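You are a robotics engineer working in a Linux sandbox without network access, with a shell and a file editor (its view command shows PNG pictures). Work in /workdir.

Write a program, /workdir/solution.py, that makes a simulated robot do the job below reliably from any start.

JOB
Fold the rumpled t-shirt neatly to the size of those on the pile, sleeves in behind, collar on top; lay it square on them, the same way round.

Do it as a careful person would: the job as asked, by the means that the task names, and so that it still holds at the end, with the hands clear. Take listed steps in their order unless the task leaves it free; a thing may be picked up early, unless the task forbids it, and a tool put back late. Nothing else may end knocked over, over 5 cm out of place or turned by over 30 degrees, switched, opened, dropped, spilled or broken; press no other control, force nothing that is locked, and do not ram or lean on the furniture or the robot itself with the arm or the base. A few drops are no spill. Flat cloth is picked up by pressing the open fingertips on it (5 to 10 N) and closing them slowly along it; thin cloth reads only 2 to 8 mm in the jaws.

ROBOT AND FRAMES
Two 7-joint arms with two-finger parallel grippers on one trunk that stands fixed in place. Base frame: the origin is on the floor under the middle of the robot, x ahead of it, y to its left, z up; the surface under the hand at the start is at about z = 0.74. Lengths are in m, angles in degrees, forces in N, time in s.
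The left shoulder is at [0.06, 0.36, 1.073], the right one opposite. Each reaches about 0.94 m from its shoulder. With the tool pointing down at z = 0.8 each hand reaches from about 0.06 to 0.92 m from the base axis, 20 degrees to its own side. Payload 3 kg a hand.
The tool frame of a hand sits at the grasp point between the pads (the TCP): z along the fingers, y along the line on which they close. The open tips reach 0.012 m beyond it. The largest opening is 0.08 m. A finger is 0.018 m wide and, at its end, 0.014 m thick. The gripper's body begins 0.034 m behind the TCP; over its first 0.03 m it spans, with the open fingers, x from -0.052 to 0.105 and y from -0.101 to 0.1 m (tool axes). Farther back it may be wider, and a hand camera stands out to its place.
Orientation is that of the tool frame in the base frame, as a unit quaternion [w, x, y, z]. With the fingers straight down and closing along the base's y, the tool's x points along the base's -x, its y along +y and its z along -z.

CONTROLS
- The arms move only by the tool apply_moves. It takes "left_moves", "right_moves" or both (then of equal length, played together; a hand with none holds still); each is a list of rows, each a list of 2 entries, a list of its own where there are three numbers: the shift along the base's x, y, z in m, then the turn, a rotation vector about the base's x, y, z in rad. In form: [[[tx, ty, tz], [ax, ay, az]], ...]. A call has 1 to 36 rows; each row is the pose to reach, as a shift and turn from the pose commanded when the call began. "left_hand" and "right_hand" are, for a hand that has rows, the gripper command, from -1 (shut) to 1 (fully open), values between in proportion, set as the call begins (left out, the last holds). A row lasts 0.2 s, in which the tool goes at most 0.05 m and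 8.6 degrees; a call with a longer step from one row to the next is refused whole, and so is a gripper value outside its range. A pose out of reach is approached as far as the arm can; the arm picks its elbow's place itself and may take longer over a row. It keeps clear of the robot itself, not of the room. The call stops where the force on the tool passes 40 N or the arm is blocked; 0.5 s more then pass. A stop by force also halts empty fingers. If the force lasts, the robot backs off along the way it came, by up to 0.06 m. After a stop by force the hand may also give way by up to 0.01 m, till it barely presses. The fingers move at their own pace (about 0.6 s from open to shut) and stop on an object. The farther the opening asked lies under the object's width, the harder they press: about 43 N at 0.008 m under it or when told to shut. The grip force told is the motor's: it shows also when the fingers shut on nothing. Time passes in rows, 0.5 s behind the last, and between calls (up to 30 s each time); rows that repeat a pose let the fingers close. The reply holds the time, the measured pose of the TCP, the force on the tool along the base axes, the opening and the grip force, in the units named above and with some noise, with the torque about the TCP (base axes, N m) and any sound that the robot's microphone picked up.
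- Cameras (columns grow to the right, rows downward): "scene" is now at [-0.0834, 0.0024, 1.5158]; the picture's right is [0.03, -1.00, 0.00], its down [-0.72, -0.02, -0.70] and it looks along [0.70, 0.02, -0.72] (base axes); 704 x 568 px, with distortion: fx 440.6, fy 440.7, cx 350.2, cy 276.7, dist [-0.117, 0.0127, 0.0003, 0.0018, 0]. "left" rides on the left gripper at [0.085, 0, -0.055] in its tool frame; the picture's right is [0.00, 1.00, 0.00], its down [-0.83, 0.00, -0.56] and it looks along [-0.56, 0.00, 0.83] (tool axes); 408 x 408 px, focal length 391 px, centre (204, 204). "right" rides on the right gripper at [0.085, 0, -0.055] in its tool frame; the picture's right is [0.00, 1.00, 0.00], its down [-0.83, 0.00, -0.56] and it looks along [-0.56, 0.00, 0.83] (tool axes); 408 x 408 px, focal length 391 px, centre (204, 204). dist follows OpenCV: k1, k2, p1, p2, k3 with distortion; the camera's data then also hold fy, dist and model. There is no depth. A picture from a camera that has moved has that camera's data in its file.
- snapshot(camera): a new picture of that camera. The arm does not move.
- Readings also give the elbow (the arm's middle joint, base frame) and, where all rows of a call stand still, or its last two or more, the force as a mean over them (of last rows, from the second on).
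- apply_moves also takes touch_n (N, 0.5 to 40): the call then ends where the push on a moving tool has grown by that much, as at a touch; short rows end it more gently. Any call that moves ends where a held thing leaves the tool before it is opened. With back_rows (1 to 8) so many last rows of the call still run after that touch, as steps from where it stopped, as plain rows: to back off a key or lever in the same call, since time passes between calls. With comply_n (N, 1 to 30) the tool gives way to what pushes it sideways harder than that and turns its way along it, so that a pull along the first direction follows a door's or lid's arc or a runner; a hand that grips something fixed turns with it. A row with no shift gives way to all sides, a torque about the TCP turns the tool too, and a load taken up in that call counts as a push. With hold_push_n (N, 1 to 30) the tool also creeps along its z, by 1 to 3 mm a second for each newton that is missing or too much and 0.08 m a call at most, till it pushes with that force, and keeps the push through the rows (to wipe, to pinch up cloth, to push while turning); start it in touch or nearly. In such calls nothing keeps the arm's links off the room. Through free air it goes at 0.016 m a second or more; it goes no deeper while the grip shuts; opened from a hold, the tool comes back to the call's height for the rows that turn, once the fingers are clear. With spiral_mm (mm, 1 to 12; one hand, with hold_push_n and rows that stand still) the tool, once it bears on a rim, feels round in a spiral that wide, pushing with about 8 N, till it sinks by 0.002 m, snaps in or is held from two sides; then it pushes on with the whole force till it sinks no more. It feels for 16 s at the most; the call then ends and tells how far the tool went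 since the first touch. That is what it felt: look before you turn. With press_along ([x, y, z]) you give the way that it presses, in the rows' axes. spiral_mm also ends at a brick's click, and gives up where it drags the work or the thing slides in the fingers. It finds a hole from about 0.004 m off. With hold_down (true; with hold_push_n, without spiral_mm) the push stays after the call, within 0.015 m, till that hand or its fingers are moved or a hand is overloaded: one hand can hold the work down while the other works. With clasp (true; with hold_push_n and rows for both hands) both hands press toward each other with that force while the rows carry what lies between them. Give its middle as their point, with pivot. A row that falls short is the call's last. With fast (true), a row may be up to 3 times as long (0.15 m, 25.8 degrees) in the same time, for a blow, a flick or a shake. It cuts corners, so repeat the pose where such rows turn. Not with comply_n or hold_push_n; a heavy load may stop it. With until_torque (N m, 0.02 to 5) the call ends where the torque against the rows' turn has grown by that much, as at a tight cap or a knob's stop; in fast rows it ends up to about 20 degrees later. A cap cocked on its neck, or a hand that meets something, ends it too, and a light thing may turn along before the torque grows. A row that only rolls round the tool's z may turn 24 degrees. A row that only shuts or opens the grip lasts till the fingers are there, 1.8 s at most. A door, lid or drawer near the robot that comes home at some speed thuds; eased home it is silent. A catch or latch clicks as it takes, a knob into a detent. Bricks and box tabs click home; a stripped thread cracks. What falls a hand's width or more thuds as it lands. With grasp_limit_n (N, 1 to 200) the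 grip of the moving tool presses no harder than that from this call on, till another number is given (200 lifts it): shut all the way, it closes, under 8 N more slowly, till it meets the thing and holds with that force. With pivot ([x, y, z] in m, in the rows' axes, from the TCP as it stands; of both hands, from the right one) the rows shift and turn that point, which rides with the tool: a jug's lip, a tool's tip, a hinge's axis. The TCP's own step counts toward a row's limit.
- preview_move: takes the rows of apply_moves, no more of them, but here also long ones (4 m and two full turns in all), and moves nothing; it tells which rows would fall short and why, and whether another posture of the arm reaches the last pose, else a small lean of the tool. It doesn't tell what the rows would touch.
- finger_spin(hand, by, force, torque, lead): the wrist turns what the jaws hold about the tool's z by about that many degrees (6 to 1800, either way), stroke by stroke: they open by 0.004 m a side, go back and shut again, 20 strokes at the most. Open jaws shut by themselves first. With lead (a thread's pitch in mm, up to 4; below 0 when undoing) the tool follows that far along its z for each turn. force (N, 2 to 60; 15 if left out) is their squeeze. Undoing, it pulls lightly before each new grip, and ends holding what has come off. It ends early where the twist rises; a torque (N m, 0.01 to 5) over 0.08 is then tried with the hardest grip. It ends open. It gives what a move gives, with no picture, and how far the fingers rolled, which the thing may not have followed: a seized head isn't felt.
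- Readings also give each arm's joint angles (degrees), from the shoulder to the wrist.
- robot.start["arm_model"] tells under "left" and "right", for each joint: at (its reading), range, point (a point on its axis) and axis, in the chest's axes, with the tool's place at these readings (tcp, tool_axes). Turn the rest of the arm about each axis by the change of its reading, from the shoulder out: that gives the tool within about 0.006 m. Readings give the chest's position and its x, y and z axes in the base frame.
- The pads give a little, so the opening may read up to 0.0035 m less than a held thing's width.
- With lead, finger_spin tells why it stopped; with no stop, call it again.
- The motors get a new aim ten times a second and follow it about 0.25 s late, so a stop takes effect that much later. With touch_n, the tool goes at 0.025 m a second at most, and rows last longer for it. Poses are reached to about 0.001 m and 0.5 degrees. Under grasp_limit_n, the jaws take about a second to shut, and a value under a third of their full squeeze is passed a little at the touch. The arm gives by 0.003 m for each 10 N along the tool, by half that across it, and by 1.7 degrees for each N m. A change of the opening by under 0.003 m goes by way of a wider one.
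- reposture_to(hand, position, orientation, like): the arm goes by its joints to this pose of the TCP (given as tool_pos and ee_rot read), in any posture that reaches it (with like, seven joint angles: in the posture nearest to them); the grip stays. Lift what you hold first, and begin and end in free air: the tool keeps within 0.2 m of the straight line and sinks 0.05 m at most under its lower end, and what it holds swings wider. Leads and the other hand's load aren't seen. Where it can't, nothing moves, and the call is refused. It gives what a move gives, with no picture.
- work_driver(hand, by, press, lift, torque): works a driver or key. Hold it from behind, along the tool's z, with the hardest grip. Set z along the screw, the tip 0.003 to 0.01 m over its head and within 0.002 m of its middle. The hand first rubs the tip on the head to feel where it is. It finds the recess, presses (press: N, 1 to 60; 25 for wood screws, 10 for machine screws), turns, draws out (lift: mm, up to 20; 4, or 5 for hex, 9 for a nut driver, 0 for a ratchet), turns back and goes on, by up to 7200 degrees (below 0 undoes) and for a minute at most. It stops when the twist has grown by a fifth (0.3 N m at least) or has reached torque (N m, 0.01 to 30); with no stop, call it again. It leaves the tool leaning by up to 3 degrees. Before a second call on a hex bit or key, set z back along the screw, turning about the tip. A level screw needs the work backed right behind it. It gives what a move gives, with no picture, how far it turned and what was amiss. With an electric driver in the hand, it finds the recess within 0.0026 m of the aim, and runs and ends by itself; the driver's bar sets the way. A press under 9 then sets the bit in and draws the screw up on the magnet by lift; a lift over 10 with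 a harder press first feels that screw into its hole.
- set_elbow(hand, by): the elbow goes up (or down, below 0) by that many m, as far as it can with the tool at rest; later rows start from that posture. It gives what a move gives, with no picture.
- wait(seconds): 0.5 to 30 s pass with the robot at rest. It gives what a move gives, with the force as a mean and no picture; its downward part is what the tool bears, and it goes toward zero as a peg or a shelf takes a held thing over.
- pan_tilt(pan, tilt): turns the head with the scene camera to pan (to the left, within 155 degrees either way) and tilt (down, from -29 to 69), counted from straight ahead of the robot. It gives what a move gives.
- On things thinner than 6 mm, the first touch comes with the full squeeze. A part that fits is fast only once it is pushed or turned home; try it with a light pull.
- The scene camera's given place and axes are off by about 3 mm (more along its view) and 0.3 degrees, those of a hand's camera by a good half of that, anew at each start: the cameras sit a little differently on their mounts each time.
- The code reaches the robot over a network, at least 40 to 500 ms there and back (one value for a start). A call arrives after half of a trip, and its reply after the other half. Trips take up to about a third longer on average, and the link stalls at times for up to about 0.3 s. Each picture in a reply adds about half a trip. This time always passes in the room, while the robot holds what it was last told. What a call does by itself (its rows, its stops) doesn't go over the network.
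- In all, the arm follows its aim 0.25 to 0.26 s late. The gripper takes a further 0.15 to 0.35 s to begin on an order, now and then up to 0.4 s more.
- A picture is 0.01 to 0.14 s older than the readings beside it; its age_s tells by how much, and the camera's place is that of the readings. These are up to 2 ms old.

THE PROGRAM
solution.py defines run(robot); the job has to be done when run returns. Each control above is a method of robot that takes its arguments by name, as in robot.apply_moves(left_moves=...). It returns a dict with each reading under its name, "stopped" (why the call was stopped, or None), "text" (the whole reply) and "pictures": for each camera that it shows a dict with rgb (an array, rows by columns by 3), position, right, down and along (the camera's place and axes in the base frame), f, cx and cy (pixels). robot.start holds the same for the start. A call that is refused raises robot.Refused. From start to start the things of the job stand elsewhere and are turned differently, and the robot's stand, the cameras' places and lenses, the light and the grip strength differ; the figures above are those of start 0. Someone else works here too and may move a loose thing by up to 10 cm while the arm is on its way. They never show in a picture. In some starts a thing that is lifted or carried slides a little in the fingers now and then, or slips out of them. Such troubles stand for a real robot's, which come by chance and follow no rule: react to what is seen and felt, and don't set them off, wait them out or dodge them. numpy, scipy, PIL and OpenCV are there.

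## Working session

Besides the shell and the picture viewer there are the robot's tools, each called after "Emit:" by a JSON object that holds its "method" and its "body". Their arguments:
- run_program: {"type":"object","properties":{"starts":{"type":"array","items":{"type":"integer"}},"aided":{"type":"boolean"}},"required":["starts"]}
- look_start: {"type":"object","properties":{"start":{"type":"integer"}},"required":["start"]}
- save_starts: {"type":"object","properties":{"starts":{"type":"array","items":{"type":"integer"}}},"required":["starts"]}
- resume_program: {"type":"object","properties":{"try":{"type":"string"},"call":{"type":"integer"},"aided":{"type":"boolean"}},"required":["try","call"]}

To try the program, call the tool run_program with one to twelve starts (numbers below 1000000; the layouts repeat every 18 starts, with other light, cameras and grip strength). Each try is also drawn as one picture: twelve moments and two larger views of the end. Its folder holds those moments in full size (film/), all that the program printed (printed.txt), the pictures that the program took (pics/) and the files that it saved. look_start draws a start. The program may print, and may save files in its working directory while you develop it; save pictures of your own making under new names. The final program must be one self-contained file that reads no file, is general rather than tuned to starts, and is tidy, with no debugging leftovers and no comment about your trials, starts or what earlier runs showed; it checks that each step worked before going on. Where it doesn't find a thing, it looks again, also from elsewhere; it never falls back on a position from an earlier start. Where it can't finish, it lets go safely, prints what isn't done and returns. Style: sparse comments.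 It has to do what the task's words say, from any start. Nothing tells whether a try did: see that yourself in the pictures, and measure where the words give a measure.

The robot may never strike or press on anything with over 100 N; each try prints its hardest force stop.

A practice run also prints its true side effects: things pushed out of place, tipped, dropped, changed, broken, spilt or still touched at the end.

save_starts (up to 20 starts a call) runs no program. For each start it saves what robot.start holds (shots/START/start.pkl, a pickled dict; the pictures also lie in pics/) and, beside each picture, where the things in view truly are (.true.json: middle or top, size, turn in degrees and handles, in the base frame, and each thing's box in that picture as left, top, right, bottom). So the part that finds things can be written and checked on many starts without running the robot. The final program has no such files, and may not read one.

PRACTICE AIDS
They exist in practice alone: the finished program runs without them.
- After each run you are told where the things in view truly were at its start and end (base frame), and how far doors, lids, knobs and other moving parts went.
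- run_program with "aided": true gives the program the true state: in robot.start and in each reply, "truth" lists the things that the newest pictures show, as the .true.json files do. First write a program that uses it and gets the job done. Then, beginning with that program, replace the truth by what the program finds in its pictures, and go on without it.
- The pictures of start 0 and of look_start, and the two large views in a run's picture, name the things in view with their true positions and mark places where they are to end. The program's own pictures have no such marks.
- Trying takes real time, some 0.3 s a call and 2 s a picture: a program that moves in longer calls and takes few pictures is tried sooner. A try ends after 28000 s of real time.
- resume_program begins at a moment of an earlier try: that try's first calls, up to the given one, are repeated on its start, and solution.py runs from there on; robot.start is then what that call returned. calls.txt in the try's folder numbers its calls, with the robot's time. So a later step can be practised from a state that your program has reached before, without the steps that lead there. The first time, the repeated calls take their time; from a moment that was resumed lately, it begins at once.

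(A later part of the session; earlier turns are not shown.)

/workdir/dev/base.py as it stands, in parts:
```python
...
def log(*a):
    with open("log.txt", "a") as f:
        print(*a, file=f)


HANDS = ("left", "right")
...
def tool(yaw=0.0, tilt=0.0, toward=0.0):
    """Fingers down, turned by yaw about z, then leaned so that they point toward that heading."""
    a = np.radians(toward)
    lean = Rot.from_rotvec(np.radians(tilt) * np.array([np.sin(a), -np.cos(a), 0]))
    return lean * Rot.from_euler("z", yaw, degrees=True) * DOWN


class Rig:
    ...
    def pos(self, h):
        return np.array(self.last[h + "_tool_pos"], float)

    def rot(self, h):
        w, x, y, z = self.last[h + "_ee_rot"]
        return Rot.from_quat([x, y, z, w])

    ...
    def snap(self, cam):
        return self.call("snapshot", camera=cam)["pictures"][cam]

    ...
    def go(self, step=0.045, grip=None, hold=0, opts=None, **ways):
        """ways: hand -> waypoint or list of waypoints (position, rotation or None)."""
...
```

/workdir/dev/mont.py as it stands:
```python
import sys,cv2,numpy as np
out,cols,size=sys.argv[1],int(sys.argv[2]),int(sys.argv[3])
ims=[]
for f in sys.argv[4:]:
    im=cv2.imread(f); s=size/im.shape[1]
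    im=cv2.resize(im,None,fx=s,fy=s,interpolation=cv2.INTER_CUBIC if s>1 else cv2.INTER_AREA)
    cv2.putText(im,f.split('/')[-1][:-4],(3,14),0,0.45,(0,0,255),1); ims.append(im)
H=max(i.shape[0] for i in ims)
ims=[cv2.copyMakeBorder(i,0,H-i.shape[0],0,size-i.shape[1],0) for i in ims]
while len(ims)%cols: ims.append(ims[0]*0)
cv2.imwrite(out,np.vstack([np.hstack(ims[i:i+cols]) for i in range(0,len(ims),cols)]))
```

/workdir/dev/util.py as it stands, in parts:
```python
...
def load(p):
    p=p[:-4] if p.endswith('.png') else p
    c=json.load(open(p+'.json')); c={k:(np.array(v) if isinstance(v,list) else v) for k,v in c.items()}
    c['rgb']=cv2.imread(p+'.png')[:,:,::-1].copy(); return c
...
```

View /workdir/pics/a.png

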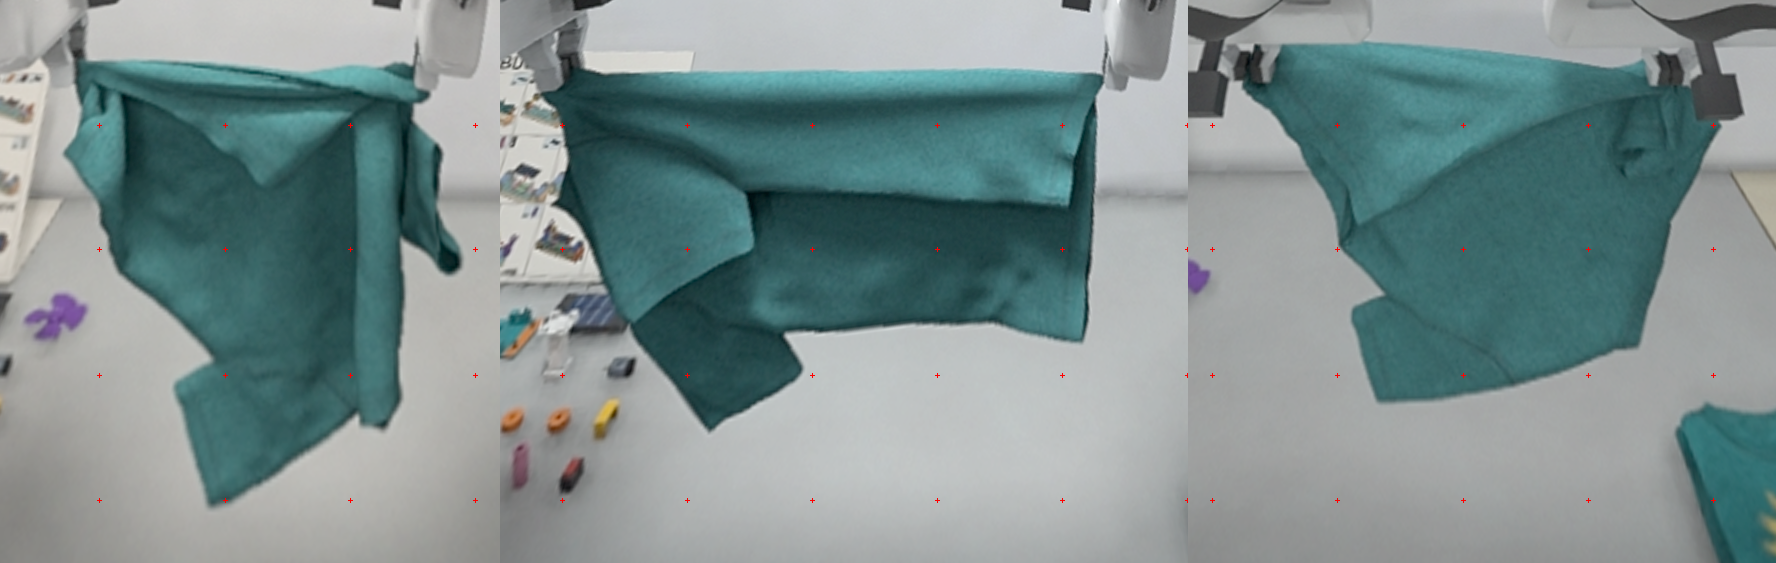

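```bash
cd /workdir; cat > dev/e6.py <<'EOF'

def run(robot):
    g = Rig(robot)
    def pv(tag, **w):
        a = {h + "_moves": [[(np.array(p) - g.pos(h)).tolist(), (R * g.rot(h).inv()).as_rotvec().tolist()]] for h, (p, R) in w.items()}
        try:
            r = robot.preview_move(**a)
            log(tag, list(r.keys()) if tag == "a" else "", r["text"][:420].replace("\n", " | "))
        except robot.Refused as e:
            log(tag, "refused", e)
    def js(tag):
        log(tag, *[(g.last[h + "_joint angles"], np.round(g.last[h + "_elbow"], 2).tolist()) for h in HANDS])
    g.go(left=([0.55, 0.2, 0.9], tool(-90)), right=([0.55, -0.2, 0.9], tool(90))); js("side")
    pv("a", left=([0.55, 0.07, 0.9], tool(-90)), right=([0.55, -0.07, 0.9], tool(90)))
    pv("b", left=([0.55, 0.04, 0.9], tool(-90)), right=([0.55, -0.04, 0.9], tool(90)))
    pv("c", left=([0.55, 0.07, 0.9], tool(0)), right=([0.55, -0.07, 0.9], tool(0)))
    pv("d", left=([0.55, -0.18, 0.9], tool(-90)))
    pv("e", left=([0.76, 0.0, 0.9], tool(-180)), right=([0.56, 0, 0.9], tool(0)))
    pv("f", left=([0.95, 0.2, 0.8], tool(-90, 45, 0)))
    g.go(left=([0.55, 0.08, 0.9], tool(-90)), right=([0.55, -0.08, 0.9], tool(90))); js("near"); g.snap("scene"); g.snap("left")
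    g.go(left=([0.76, 0.15, 0.9], tool(-170)), right=([0.52, -0.15, 0.9], tool(10))); js("x"); 
    g.go(left=([0.76, 0.0, 0.9], tool(-170)), right=([0.52, -0.0, 0.9], tool(10)), step=0.02); js("x"); g.snap("scene")
    g.go(left=([0.55, 0.2, 0.9], tool(-90)), right=([0.55, -0.2, 0.9], tool(90))); js("side")
    g.go(left=([0.35, 0.25, 1.25], tool(-90)), right=([0.35, -0.07, 1.25], tool(90))); js("high"); g.snap("scene")
    g.go(left=([0.35, 0.25, 1.05], tool(-90)), right=([0.35, -0.07, 1.05], tool(90))); js("mid")
    g.go(left=([0.88, 0.25, 0.85], tool(-90, 45, 0)), right=([0.88, -0.07, 0.85], tool(90, 45, 0))); js("far"); g.snap("scene")
    g.go(left=([0.55, 0.58, 1.1], tool(-45)), right=([0.55, -0.5, 1.1], tool(45))); js("park"); g.snap("scene")
EOF
cat dev/base.py dev/e6.py > solution.py
```

```text
(no output)
```

Emit:
{"method": "run_program", "body": {"starts": [0]}}

```text
start 0: the program ran to its end; ended at 29 s after 21 calls; force stops 0; side effects: none; picture: runs/009_start0/film.png
truly, at the start (base frame, m): teal t-shirt middle [0.662, -0.037, 0.762]; folded teal t-shirt middle [0.615, -0.329, 0.771], turned -89.0 degrees; folded teal t-shirt middle [0.625, -0.325, 0.75], turned -91.0 degrees; capacitor block middle [0.63, -0.541, 0.766], turned -90.0 degrees; power resistor block middle [0.565, -0.541, 0.762], turned -90.0 degrees; diode block middle [0.695, -0.541, 0.76], turned 90.0 degrees; yellow lamp block middle [0.76, -0.541, 0.763], turned -90.0 degrees; toggle block middle [0.63, -0.593, 0.765], turned 90.0 degrees; diode block middle [0.565, -0.593, 0.76], turned -90.0 degrees
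truly, at the end (base frame, m): teal t-shirt middle [0.662, -0.037, 0.762]; power resistor block middle [0.565, -0.541, 0.762], turned -90.0 degrees; capacitor block middle [0.63, -0.541, 0.766], turned -90.0 degrees; diode block middle [0.565, -0.593, 0.76], turned -90.0 degrees; toggle block middle [0.63, -0.593, 0.765], turned 90.0 degrees; diode block middle [0.695, -0.541, 0.76], turned 90.0 degrees; dimmer block middle [0.695, -0.593, 0.764], turned -90.0 degrees; folded teal t-shirt middle [0.615, -0.329, 0.771], turned -89.0 degrees; yellow lamp block middle [0.76, -0.541, 0.763], turned -90.0 degrees; folded teal t-shirt middle [0.625, -0.325, 0.75], turned -91.0 degrees; buzzer block middle [0.76, -0.593, 0.762], turned -90.0 degrees; switch block middle [0.725, 0.405, 0.749], turned -90.0 degrees; power resistor block middle [0.825, -0.541, 0.762], turned -90.0 degrees; bulb block middle [0.825, -0.593, 0.766], turned 90.0 degrees
```

```bash
cd /workdir; d=$(ls -d runs/* | tail -1); grep -E -v '^\[.*stop= \[\]' $d/log.txt | cut -c1-520;  python3 dev/mont.py pics/a.png 3 560 $(ls $d/pics/*.png | grep -v '/000_')
```

```text
side ([13.5, 10.1, 4.5, 134.0, -1.8, 36.0, -70.9], [0.19, 0.32, 1.37]) ([6.6, 10.0, 11.3, 134.4, -3.8, 35.6, -69.4], [0.19, -0.33, 1.37])
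a ['stopped', 'text', 'every row is in reach', 'pictures'] every row is in reach
b  every row is in reach
c  every row is in reach
d  left hand would fall short: row 1 (row 1: the arm would meet the other arm; short by 0.083 m and 0.0 degrees; no clear posture reaches the last pose from here; it does with the tool turned by [-30.0, 0.0, 0.0] degrees about the base axes)
e  left hand would fall short: row 1 (row 1: the arm would meet the other arm; short by 0.037 m and 11.0 degrees; another posture of the arm reaches the last pose) | right hand would fall short: row 1 (row 1: the arm would meet the other arm; short by 0.025 m and 11.0 degrees; another posture of the arm reaches the last pose)
f  every row is in reach
near ([21.1, 16.8, 8.7, 124.1, -3.8, 39.4, -57.4], [0.22, 0.29, 1.35]) ([14.9, 17.5, 14.9, 123.6, -6.4, 40.0, -55.7], [0.22, -0.3, 1.35])
x ([3.5, 44.6, 17.8, 79.7, -14.6, 58.1, -145.9], [0.33, 0.32, 1.24]) ([19.8, 8.4, 4.6, 136.5, -1.6, 34.9, 15.5], [0.18, -0.31, 1.38])
x ([6.3, 66.2, 44.4, 51.4, -41.4, 75.1, -128.9], [0.37, 0.27, 1.15]) ([29.4, 19.7, 8.9, 119.5, -4.6, 41.4, 31.6], [0.22, -0.26, 1.34])
side ([-32.9, 15.3, 50.1, 133.9, -19.5, 37.3, -58.3], [0.21, 0.38, 1.36]) ([4.2, 10.3, 13.7, 133.9, -3.7, 36.3, -69.3], [0.19, -0.33, 1.37])
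high ([-23.0, -51.0, 25.7, 130.0, 19.8, 97.7, -93.8], [-0.11, 0.25, 1.33]) ([14.8, -29.4, 22.8, 119.1, 10.5, 88.0, -55.5], [-0.03, -0.35, 1.38])
mid ([-19.2, -53.1, 36.7, 158.6, 30.2, 71.2, -95.6], [-0.13, 0.24, 1.32]) ([16.1, -25.6, 27.6, 145.1, 13.5, 58.9, -55.8], [-0.02, -0.34, 1.39])
far ([-13.4, 61.2, 24.7, 73.7, -87.3, 14.8, -19.0], [0.37, 0.4, 1.16]) ([15.3, 66.4, 4.9, 59.2, -55.7, 18.4, -26.4], [0.37, -0.27, 1.12])
park ([-87.0, -6.6, 61.1, 117.7, 6.7, 65.4, -73.7], [0.13, 0.36, 1.39]) ([-29.5, -8.4, 12.9, 123.7, 2.1, 63.8, -62.6], [0.1, -0.36, 1.4])
```

View /workdir/pics/a.png

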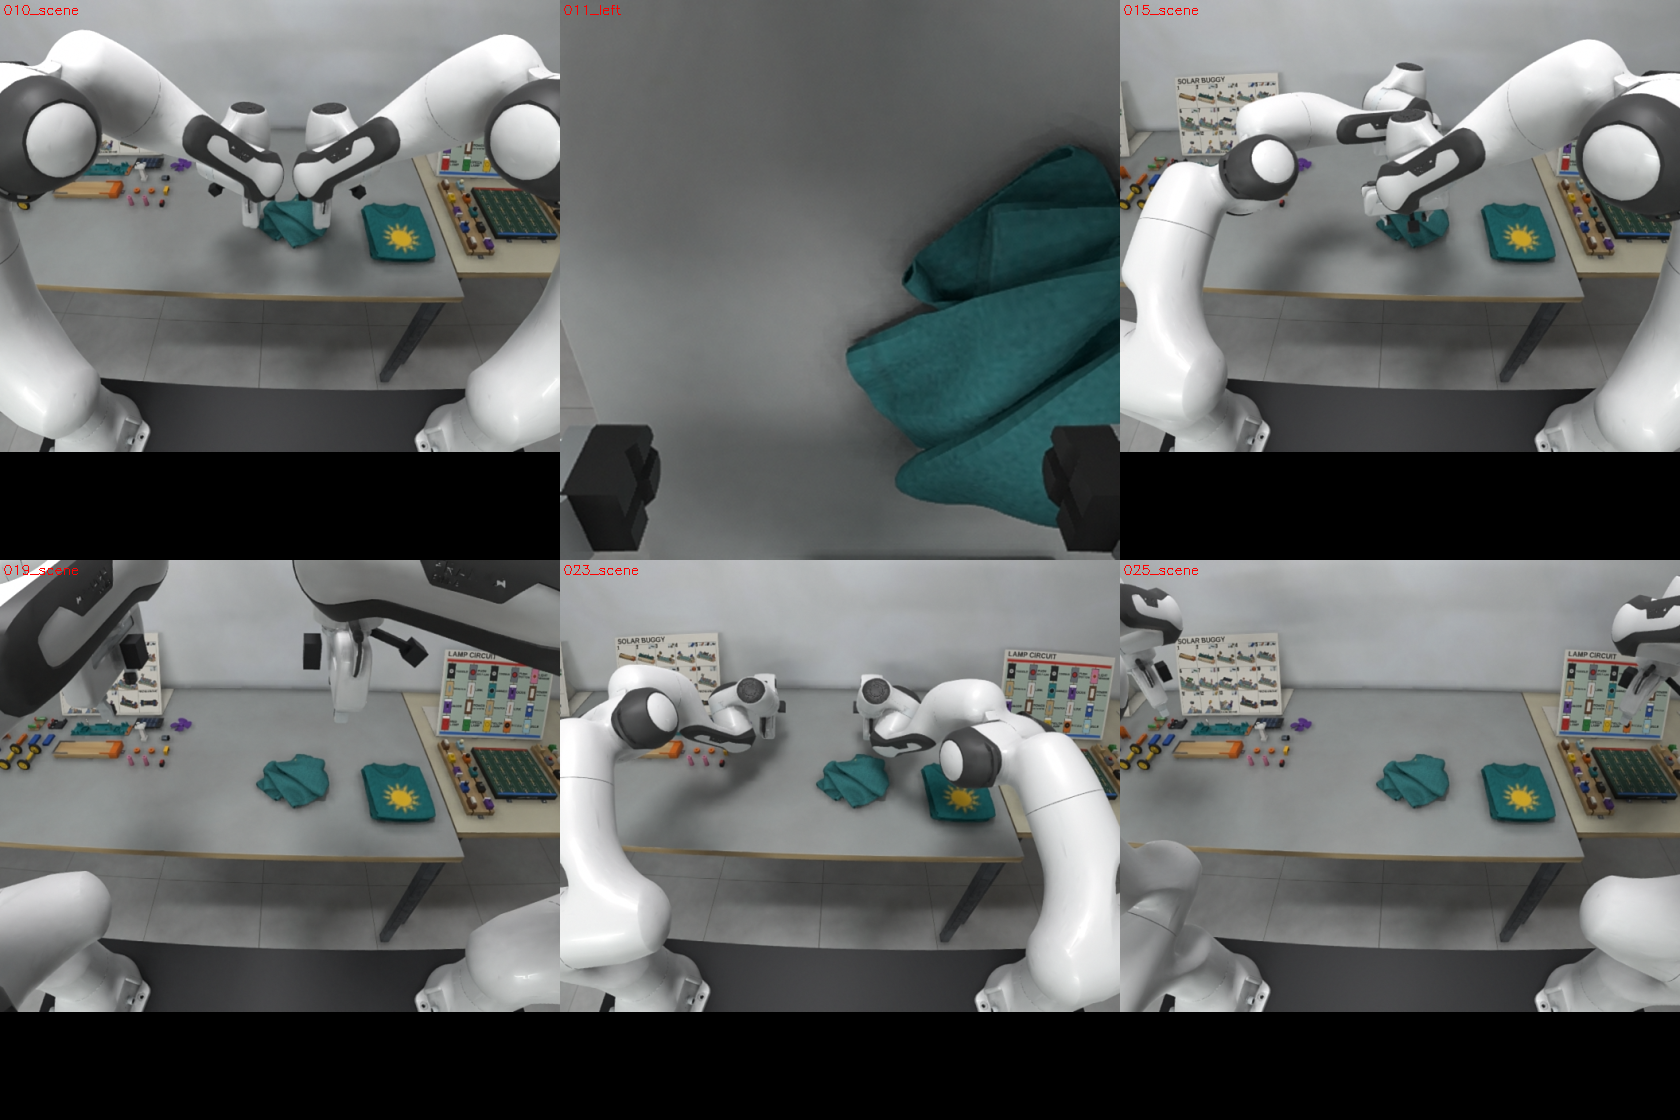

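```bash
cd /workdir; cat > dev/p1_core.py <<'EOF'
"""Spread a rumpled t-shirt, fold it to the size of the pile and lay it on the pile.

Points and directions on the table are complex numbers x + iy in the base frame.
"""
import itertools

import cv2
import numpy as np
from scipy import ndimage
from scipy.spatial import cKDTree
from scipy.spatial.transform import Rotation

HANDS = ("left", "right")
SIDE = {"left": 1, "right": -1}
OTHER = {"left": "right", "right": "left"}
SHOULDER = {h: np.array([0.06, 0.36 * SIDE[h], 1.073]) for h in HANDS}
TABLE_Z = 0.742
TIP = 0.012
ARM_SPAN = 0.705

CELL = 0.002
ORIGIN = 0.15 - 0.85j
GRID = ORIGIN + CELL * (np.arange(500)[:, None] + 1j * np.arange(950))


class Trouble(Exception):
    """A step did not work; the job goes on from a fresh look."""


def unit(z):
    return z / (np.abs(z) + 1e-12)


def dot(a, b):
    return (a * np.conj(b)).real


def xyz(p, z):
    return np.array([p.real, p.imag, z])


def flat(p):
    return complex(p[0], p[1])


def pairs(z):
    return np.stack([np.real(z), np.imag(z)], -1)


def heading(z):
    return float(np.degrees(np.angle(z)))


def toward(degrees):
    return np.exp(1j * np.radians(degrees))


# ---------------------------------------------------------------- pictures

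def project(cam, points):
    """Pixel columns and rows of base-frame points, and their depth."""
    p = points - cam["position"]
    depth = p @ cam["along"]
    x, y = (p @ cam[axis] / np.maximum(depth, 1e-3) for axis in ("right", "down"))
    k1, k2, p1, p2, k3 = cam.get("dist", np.zeros(5))
    r = np.minimum(x * x + y * y, 2.0)
    s = 1 + k1 * r + k2 * r ** 2 + k3 * r ** 3
    u = cam["f"] * (x * s + 2 * p1 * x * y + p2 * (r + 2 * x * x)) + cam["cx"]
    v = cam.get("fy", cam["f"]) * (y * s + p1 * (r + 2 * y * y) + 2 * p2 * x * y) + cam["cy"]
    return u, v, depth


class View:
    """A picture laid on the level plane at height z, as maps over GRID."""

    def __init__(self, cam, z, usable=None):
        self.cam, self.z = cam, z
        u, v, _ = project(cam, np.dstack([GRID.real, GRID.imag, np.full(GRID.shape, z)]))
        u, v = u.astype(np.float32), v.astype(np.float32)
        if usable is None:
            usable = np.ones(cam["rgb"].shape[:2], np.uint8)
        self.seen = cv2.remap(usable, u, v, cv2.INTER_NEAREST) > 0
        rgb = cv2.GaussianBlur(cam["rgb"].astype(np.float32), (0, 0), 0.6)
        self.rgb = cv2.remap(rgb, u, v, cv2.INTER_LINEAR) + 2
        r, g, b = np.moveaxis(self.rgb, -1, 0)
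        self.teal = self.seen & (g - r > 0.17 * (g + r)) & (g > 0.72 * b) & (b > 0.65 * g) & (g - r > 9)
        self.yellow = self.seen & (g - b > 0.17 * (g + b)) & (r > 0.6 * g) & (g > 0.6 * r) & (g > 50)
        self.cloth = solid(self.teal | self.yellow)


def disc(radius):
    n = 2 * int(round(radius / CELL)) + 1
    return cv2.getStructuringElement(cv2.MORPH_ELLIPSE, (n, n))


def grow(mask, by):
    op = cv2.dilate if by > 0 else cv2.erode
    return op(mask.astype(np.uint8), disc(abs(by))) > 0


def solid(mask):
    """The mask without specks, cracks and holes."""
    mask = cv2.morphologyEx(mask.astype(np.uint8), cv2.MORPH_CLOSE, disc(0.002))
    rims, _ = cv2.findContours(mask, cv2.RETR_EXTERNAL, cv2.CHAIN_APPROX_SIMPLE)
    cv2.drawContours(mask, rims, -1, 1, -1)
    return cv2.morphologyEx(mask, cv2.MORPH_OPEN, disc(0.002)) > 0


def blobs(mask, least):
    """Connected parts of at least that area, the largest first."""
    _, labels, stats, _ = cv2.connectedComponentsWithStats(mask.astype(np.uint8))
    sizes = stats[1:, cv2.CC_STAT_AREA] * CELL ** 2
    return [labels == i + 1 for i in np.argsort(-sizes) if sizes[i] >= least]


def area(mask):
    return np.count_nonzero(mask) * CELL ** 2


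def cells(points):
    c = (np.asarray(points) - ORIGIN) / CELL
    return (np.clip(np.round(c.real).astype(int), 0, GRID.shape[0] - 1),
            np.clip(np.round(c.imag).astype(int), 0, GRID.shape[1] - 1))


def paint(polygon):
    mask = np.zeros(GRID.shape, np.uint8)
    corners = np.round(pairs((polygon - ORIGIN) / CELL)[:, ::-1] * 8).astype(np.int32)
    return cv2.fillPoly(mask, [corners], 1, shift=3) > 0


def overlap(a, b):
    return np.count_nonzero(a & b) / max(np.count_nonzero(a | b), 1)


class Outline:
    """A closed line, evenly sampled anticlockwise, with outward normals."""
    STEP = 0.004

    def __init__(self, polygon):
        if np.sum((np.conj(polygon) * np.roll(polygon, -1)).imag) < 0:
            polygon = polygon[::-1]
        ring = np.append(polygon, polygon[0])
        s = np.append(0, np.cumsum(np.abs(np.diff(ring))))
        self.points = np.interp(np.arange(0, s[-1], self.STEP), s, ring)
        self.normals = -1j * unit(np.roll(self.points, -2) - np.roll(self.points, 2))

    @classmethod
    def of(cls, mask):
        rims, _ = cv2.findContours(mask.astype(np.uint8), cv2.RETR_EXTERNAL, cv2.CHAIN_APPROX_NONE)
        rim = max(rims, key=len)[:, 0].astype(float)
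        rim = ndimage.gaussian_filter1d(rim, 1.0, axis=0, mode="wrap")
        return cls(ORIGIN + CELL * (rim[:, 1] + 1j * rim[:, 0]))

    def corners(self, least=40):
        """(point, inward direction, degrees that the line turns) for each convex corner."""
        back = unit(np.roll(self.points, 7) - self.points)
        ahead = unit(np.roll(self.points, -7) - self.points)
        turn = np.degrees(np.angle(ahead / -back))
        peaks = (turn >= least) & (turn == ndimage.maximum_filter1d(turn, 11, mode="wrap"))
        return [(self.points[i], unit(back[i] + ahead[i]), turn[i]) for i in np.flatnonzero(peaks)]
EOF
cat > /tmp/t.py <<'EOF'
import sys,pickle,time,json; sys.path.insert(0,'dev')
from p1_core import *
ims=[]
for i in range(18):
    s=pickle.load(open(f'shots/{i}/start.pkl','rb'))
    t=time.time(); v=View(s['pictures']['scene'],0.745); t=time.time()-t
    im=v.rgb[:,:,::-1].clip(0,255).astype(np.uint8).copy()
    bl=blobs(v.cloth,0.004)
    for b in bl:
        o=Outline.of(b); im[cells(o.points)]=(0,0,255)
    r,g,b=np.moveaxis(v.rgb,-1,0)
    c=bl[0]; ring=grow(c,0.06)&~grow(v.cloth,0.03)
    tab=np.median(v.rgb[ring],0)
    print(i,round(t,2),[(np.round(GRID[b].mean(),3),round(area(b),4),round(area(b&v.yellow),4)) for b in bl],tab.round(),np.median(v.rgb[v.teal&c],0).round())
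    ims.append(cv2.resize(im[::-1,::-1][30:470,200:750],None,fx=0.6,fy=0.6,interpolation=cv2.INTER_AREA))
cv2.imwrite('pics/a.png',np.vstack([np.hstack(ims[k:k+6]) for k in (0,6,12)]))
EOF
python3 /tmp/t.py | sed 's/np.complex128//g; s/np.float64//g'
```

```text
0 0.19 [((0.63-0.333j), (0.0436), (0.006)), ((0.673-0.026j), (0.0345), (0.0)), ((0.907+0.698j), (0.0145), (0.0003)), ((0.799+0.695j), (0.0065), (0.0063)), ((0.791-0.558j), (0.0059), (0.0054))] [123. 125. 123.] [23. 64. 65.]
1 0.13 [((0.532-0.338j), (0.0436), (0.0067)), ((0.604-0.021j), (0.0349), (0.0)), ((0.61-0.566j), (0.0228), (0.0171)), ((0.61-0.759j), (0.0148), (0.0002)), ((0.697+0.71j), (0.0146), (0.0146)), ((0.811+0.7j), (0.0145), (0.0005))] [150. 147. 135.] [34. 88. 82.]
2 0.13 [((0.619-0.28j), (0.0426), (0.0063)), ((0.673-0.018j), (0.0346), (0.0)), ((0.892+0.75j), (0.0136), (0.0)), ((0.783+0.751j), (0.0116), (0.0115)), ((0.714-0.507j), (0.0115), (0.0112)), ((0.702-0.834j), (0.0069), (0.0062))] [126. 124. 118.] [28. 74. 72.]
3 0.12 [((0.579-0.232j), (0.0439), (0.0062)), ((0.667-0.648j), (0.038), (0.0)), ((0.66+0.076j), (0.0351), (0.0)), ((0.859+0.807j), (0.0151), (0.0004)), ((0.752+0.81j), (0.0069), (0.0068)), ((0.684-0.801j), (0.0065), (0.0064)), ((0.738-0.466j), (0.006), (0.0059))] [146. 153. 151.] [30. 83. 82.]
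4 0.1 [((0.571-0.284j), (0.0429), (0.0057)), ((0.581-0.032j), (0.0345), (0.0)), ((0.656-0.704j), (0.0328), (0.0)), ((0.851+0.744j), (0.0144), (0.0))] [140. 145. 141.] [24. 71. 73.]
5 0.13 [((0.673-0.275j), (0.043), (0.0061)), ((0.723+0.078j), (0.0353), (0.0)), ((0.955+0.759j), (0.014), (0.0)), ((0.77-0.693j), (0.0116), (0.0)), ((0.845+0.758j), (0.0096), (0.0096)), ((0.832-0.5j), (0.0081), (0.0076)), ((0.754-0.828j), (0.0063), (0.0062)), ((0.768-0.757j), (0.0044), (0.0)), ((0.767-0.63j), (0.0042), (0.0))] [157. 163. 156.] [29. 82. 82.]
6 0.13 [((0.48-0.347j), (0.0447), (0.0066)), ((0.541-0.028j), (0.0355), (0.0)), ((0.555-0.578j), (0.0254), (0.0172)), ((0.762+0.693j), (0.0149), (0.0005)), ((0.648+0.703j), (0.0143), (0.0142))] [114. 120. 112.] [20. 61. 58.]
7 0.12 [((0.627-0.284j), (0.0438), (0.0061)), ((0.681-0.006j), (0.0358), (0.0)), ((0.704-0.707j), (0.0247), (0.0)), ((0.9+0.752j), (0.014), (0.0)), ((0.793+0.749j), (0.0075), (0.0075)), ((0.793-0.512j), (0.0075), (0.007)), ((0.7-0.84j), (0.0045), (0.0044))] [163. 170. 167.] [32. 84. 83.]
8 0.13 [((0.518-0.432j), (0.0452), (0.0056)), ((0.593-0.108j), (0.0358), (0.0)), ((0.606-0.797j), (0.0185), (0.0)), ((0.807+0.599j), (0.0156), (0.0005)), ((0.695+0.506j), (0.0042), (0.002))] [129. 148. 148.] [27. 85. 88.]
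9 0.11 [((0.675-0.387j), (0.0439), (0.0058)), ((0.699-0.074j), (0.035), (0.0)), ((0.768-0.773j), (0.0253), (0.0)), ((0.951+0.644j), (0.014), (0.0)), ((0.838-0.61j), (0.0063), (0.0057))] [163. 175. 172.] [ 35.  99. 100.]
10 0.12 [((0.484-0.334j), (0.0441), (0.006)), ((0.469-0.005j), (0.0343), (0.0)), ((0.587-0.747j), (0.0341), (0.0)), ((0.763+0.709j), (0.0149), (0.0004)), ((0.642-0.559j), (0.0049), (0.0044))] [106. 112. 112.] [24. 72. 74.]
11 0.12 [((0.629-0.491j), (0.0458), (0.0056)), ((0.653-0.176j), (0.0359), (0.0)), ((0.916+0.551j), (0.0156), (0.0003)), ((0.723-0.83j), (0.0082), (0.0))] [138. 152. 154.] [21. 68. 71.]
12 0.11 [((0.575-0.336j), (0.043), (0.0062)), ((0.541-0.022j), (0.033), (0.0)), ((0.858+0.699j), (0.0134), (0.0)), ((0.747+0.701j), (0.0105), (0.0105)), ((0.736-0.561j), (0.0077), (0.0074))] [163. 164. 158.] [38. 98. 96.]
13 0.11 [((0.524-0.386j), (0.0436), (0.0057)), ((0.585-0.065j), (0.0349), (0.0)), ((0.803+0.652j), (0.0138), (0.0))] [141. 145. 148.] [32. 84. 86.]
14 0.11 [((0.532-0.282j), (0.0432), (0.0062)), ((0.623-0.696j), (0.0381), (0.0)), ((0.561-0.016j), (0.0345), (0.0)), ((0.799+0.745j), (0.0151), (0.0005)), ((0.688+0.727j), (0.0142), (0.0114)), ((0.684-0.511j), (0.0084), (0.0078)), ((0.652-0.836j), (0.004), (0.004))] [123. 127. 122.] [28. 79. 77.]
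15 0.12 [((0.633-0.282j), (0.0434), (0.0062)), ((0.683+0.059j), (0.0343), (0.0)), ((0.908+0.756j), (0.0136), (0.0)), ((0.781-0.513j), (0.0093), (0.0089)), ((0.801+0.756j), (0.009), (0.009))] [166. 166. 160.] [36. 96. 95.]
16 0.12 [((0.575-0.235j), (0.0428), (0.0058)), ((0.579+0.066j), (0.0344), (0.0)), ((0.68-0.636j), (0.0282), (0.0)), ((0.849+0.793j), (0.0143), (0.0004)), ((0.736-0.462j), (0.0052), (0.0048))] [151. 156. 156.] [31. 83. 85.]
17 0.13 [((0.581-0.022j), (0.0421), (0.0062)), ((0.595+0.284j), (0.0334), (0.0)), ((0.685-0.605j), (0.0183), (0.0113)), ((0.86+0.981j), (0.0089), (0.0)), ((0.721-0.26j), (0.0074), (0.0072)), ((0.747+0.982j), (0.0066), (0.0066)), ((0.676-0.51j), (0.0042), (0.0)), ((0.676-0.424j), (0.0041), (0.0)), ((0.677-0.467j), (0.004), (0.0))] [153. 154. 150.] [ 37. 100.  99.]
```

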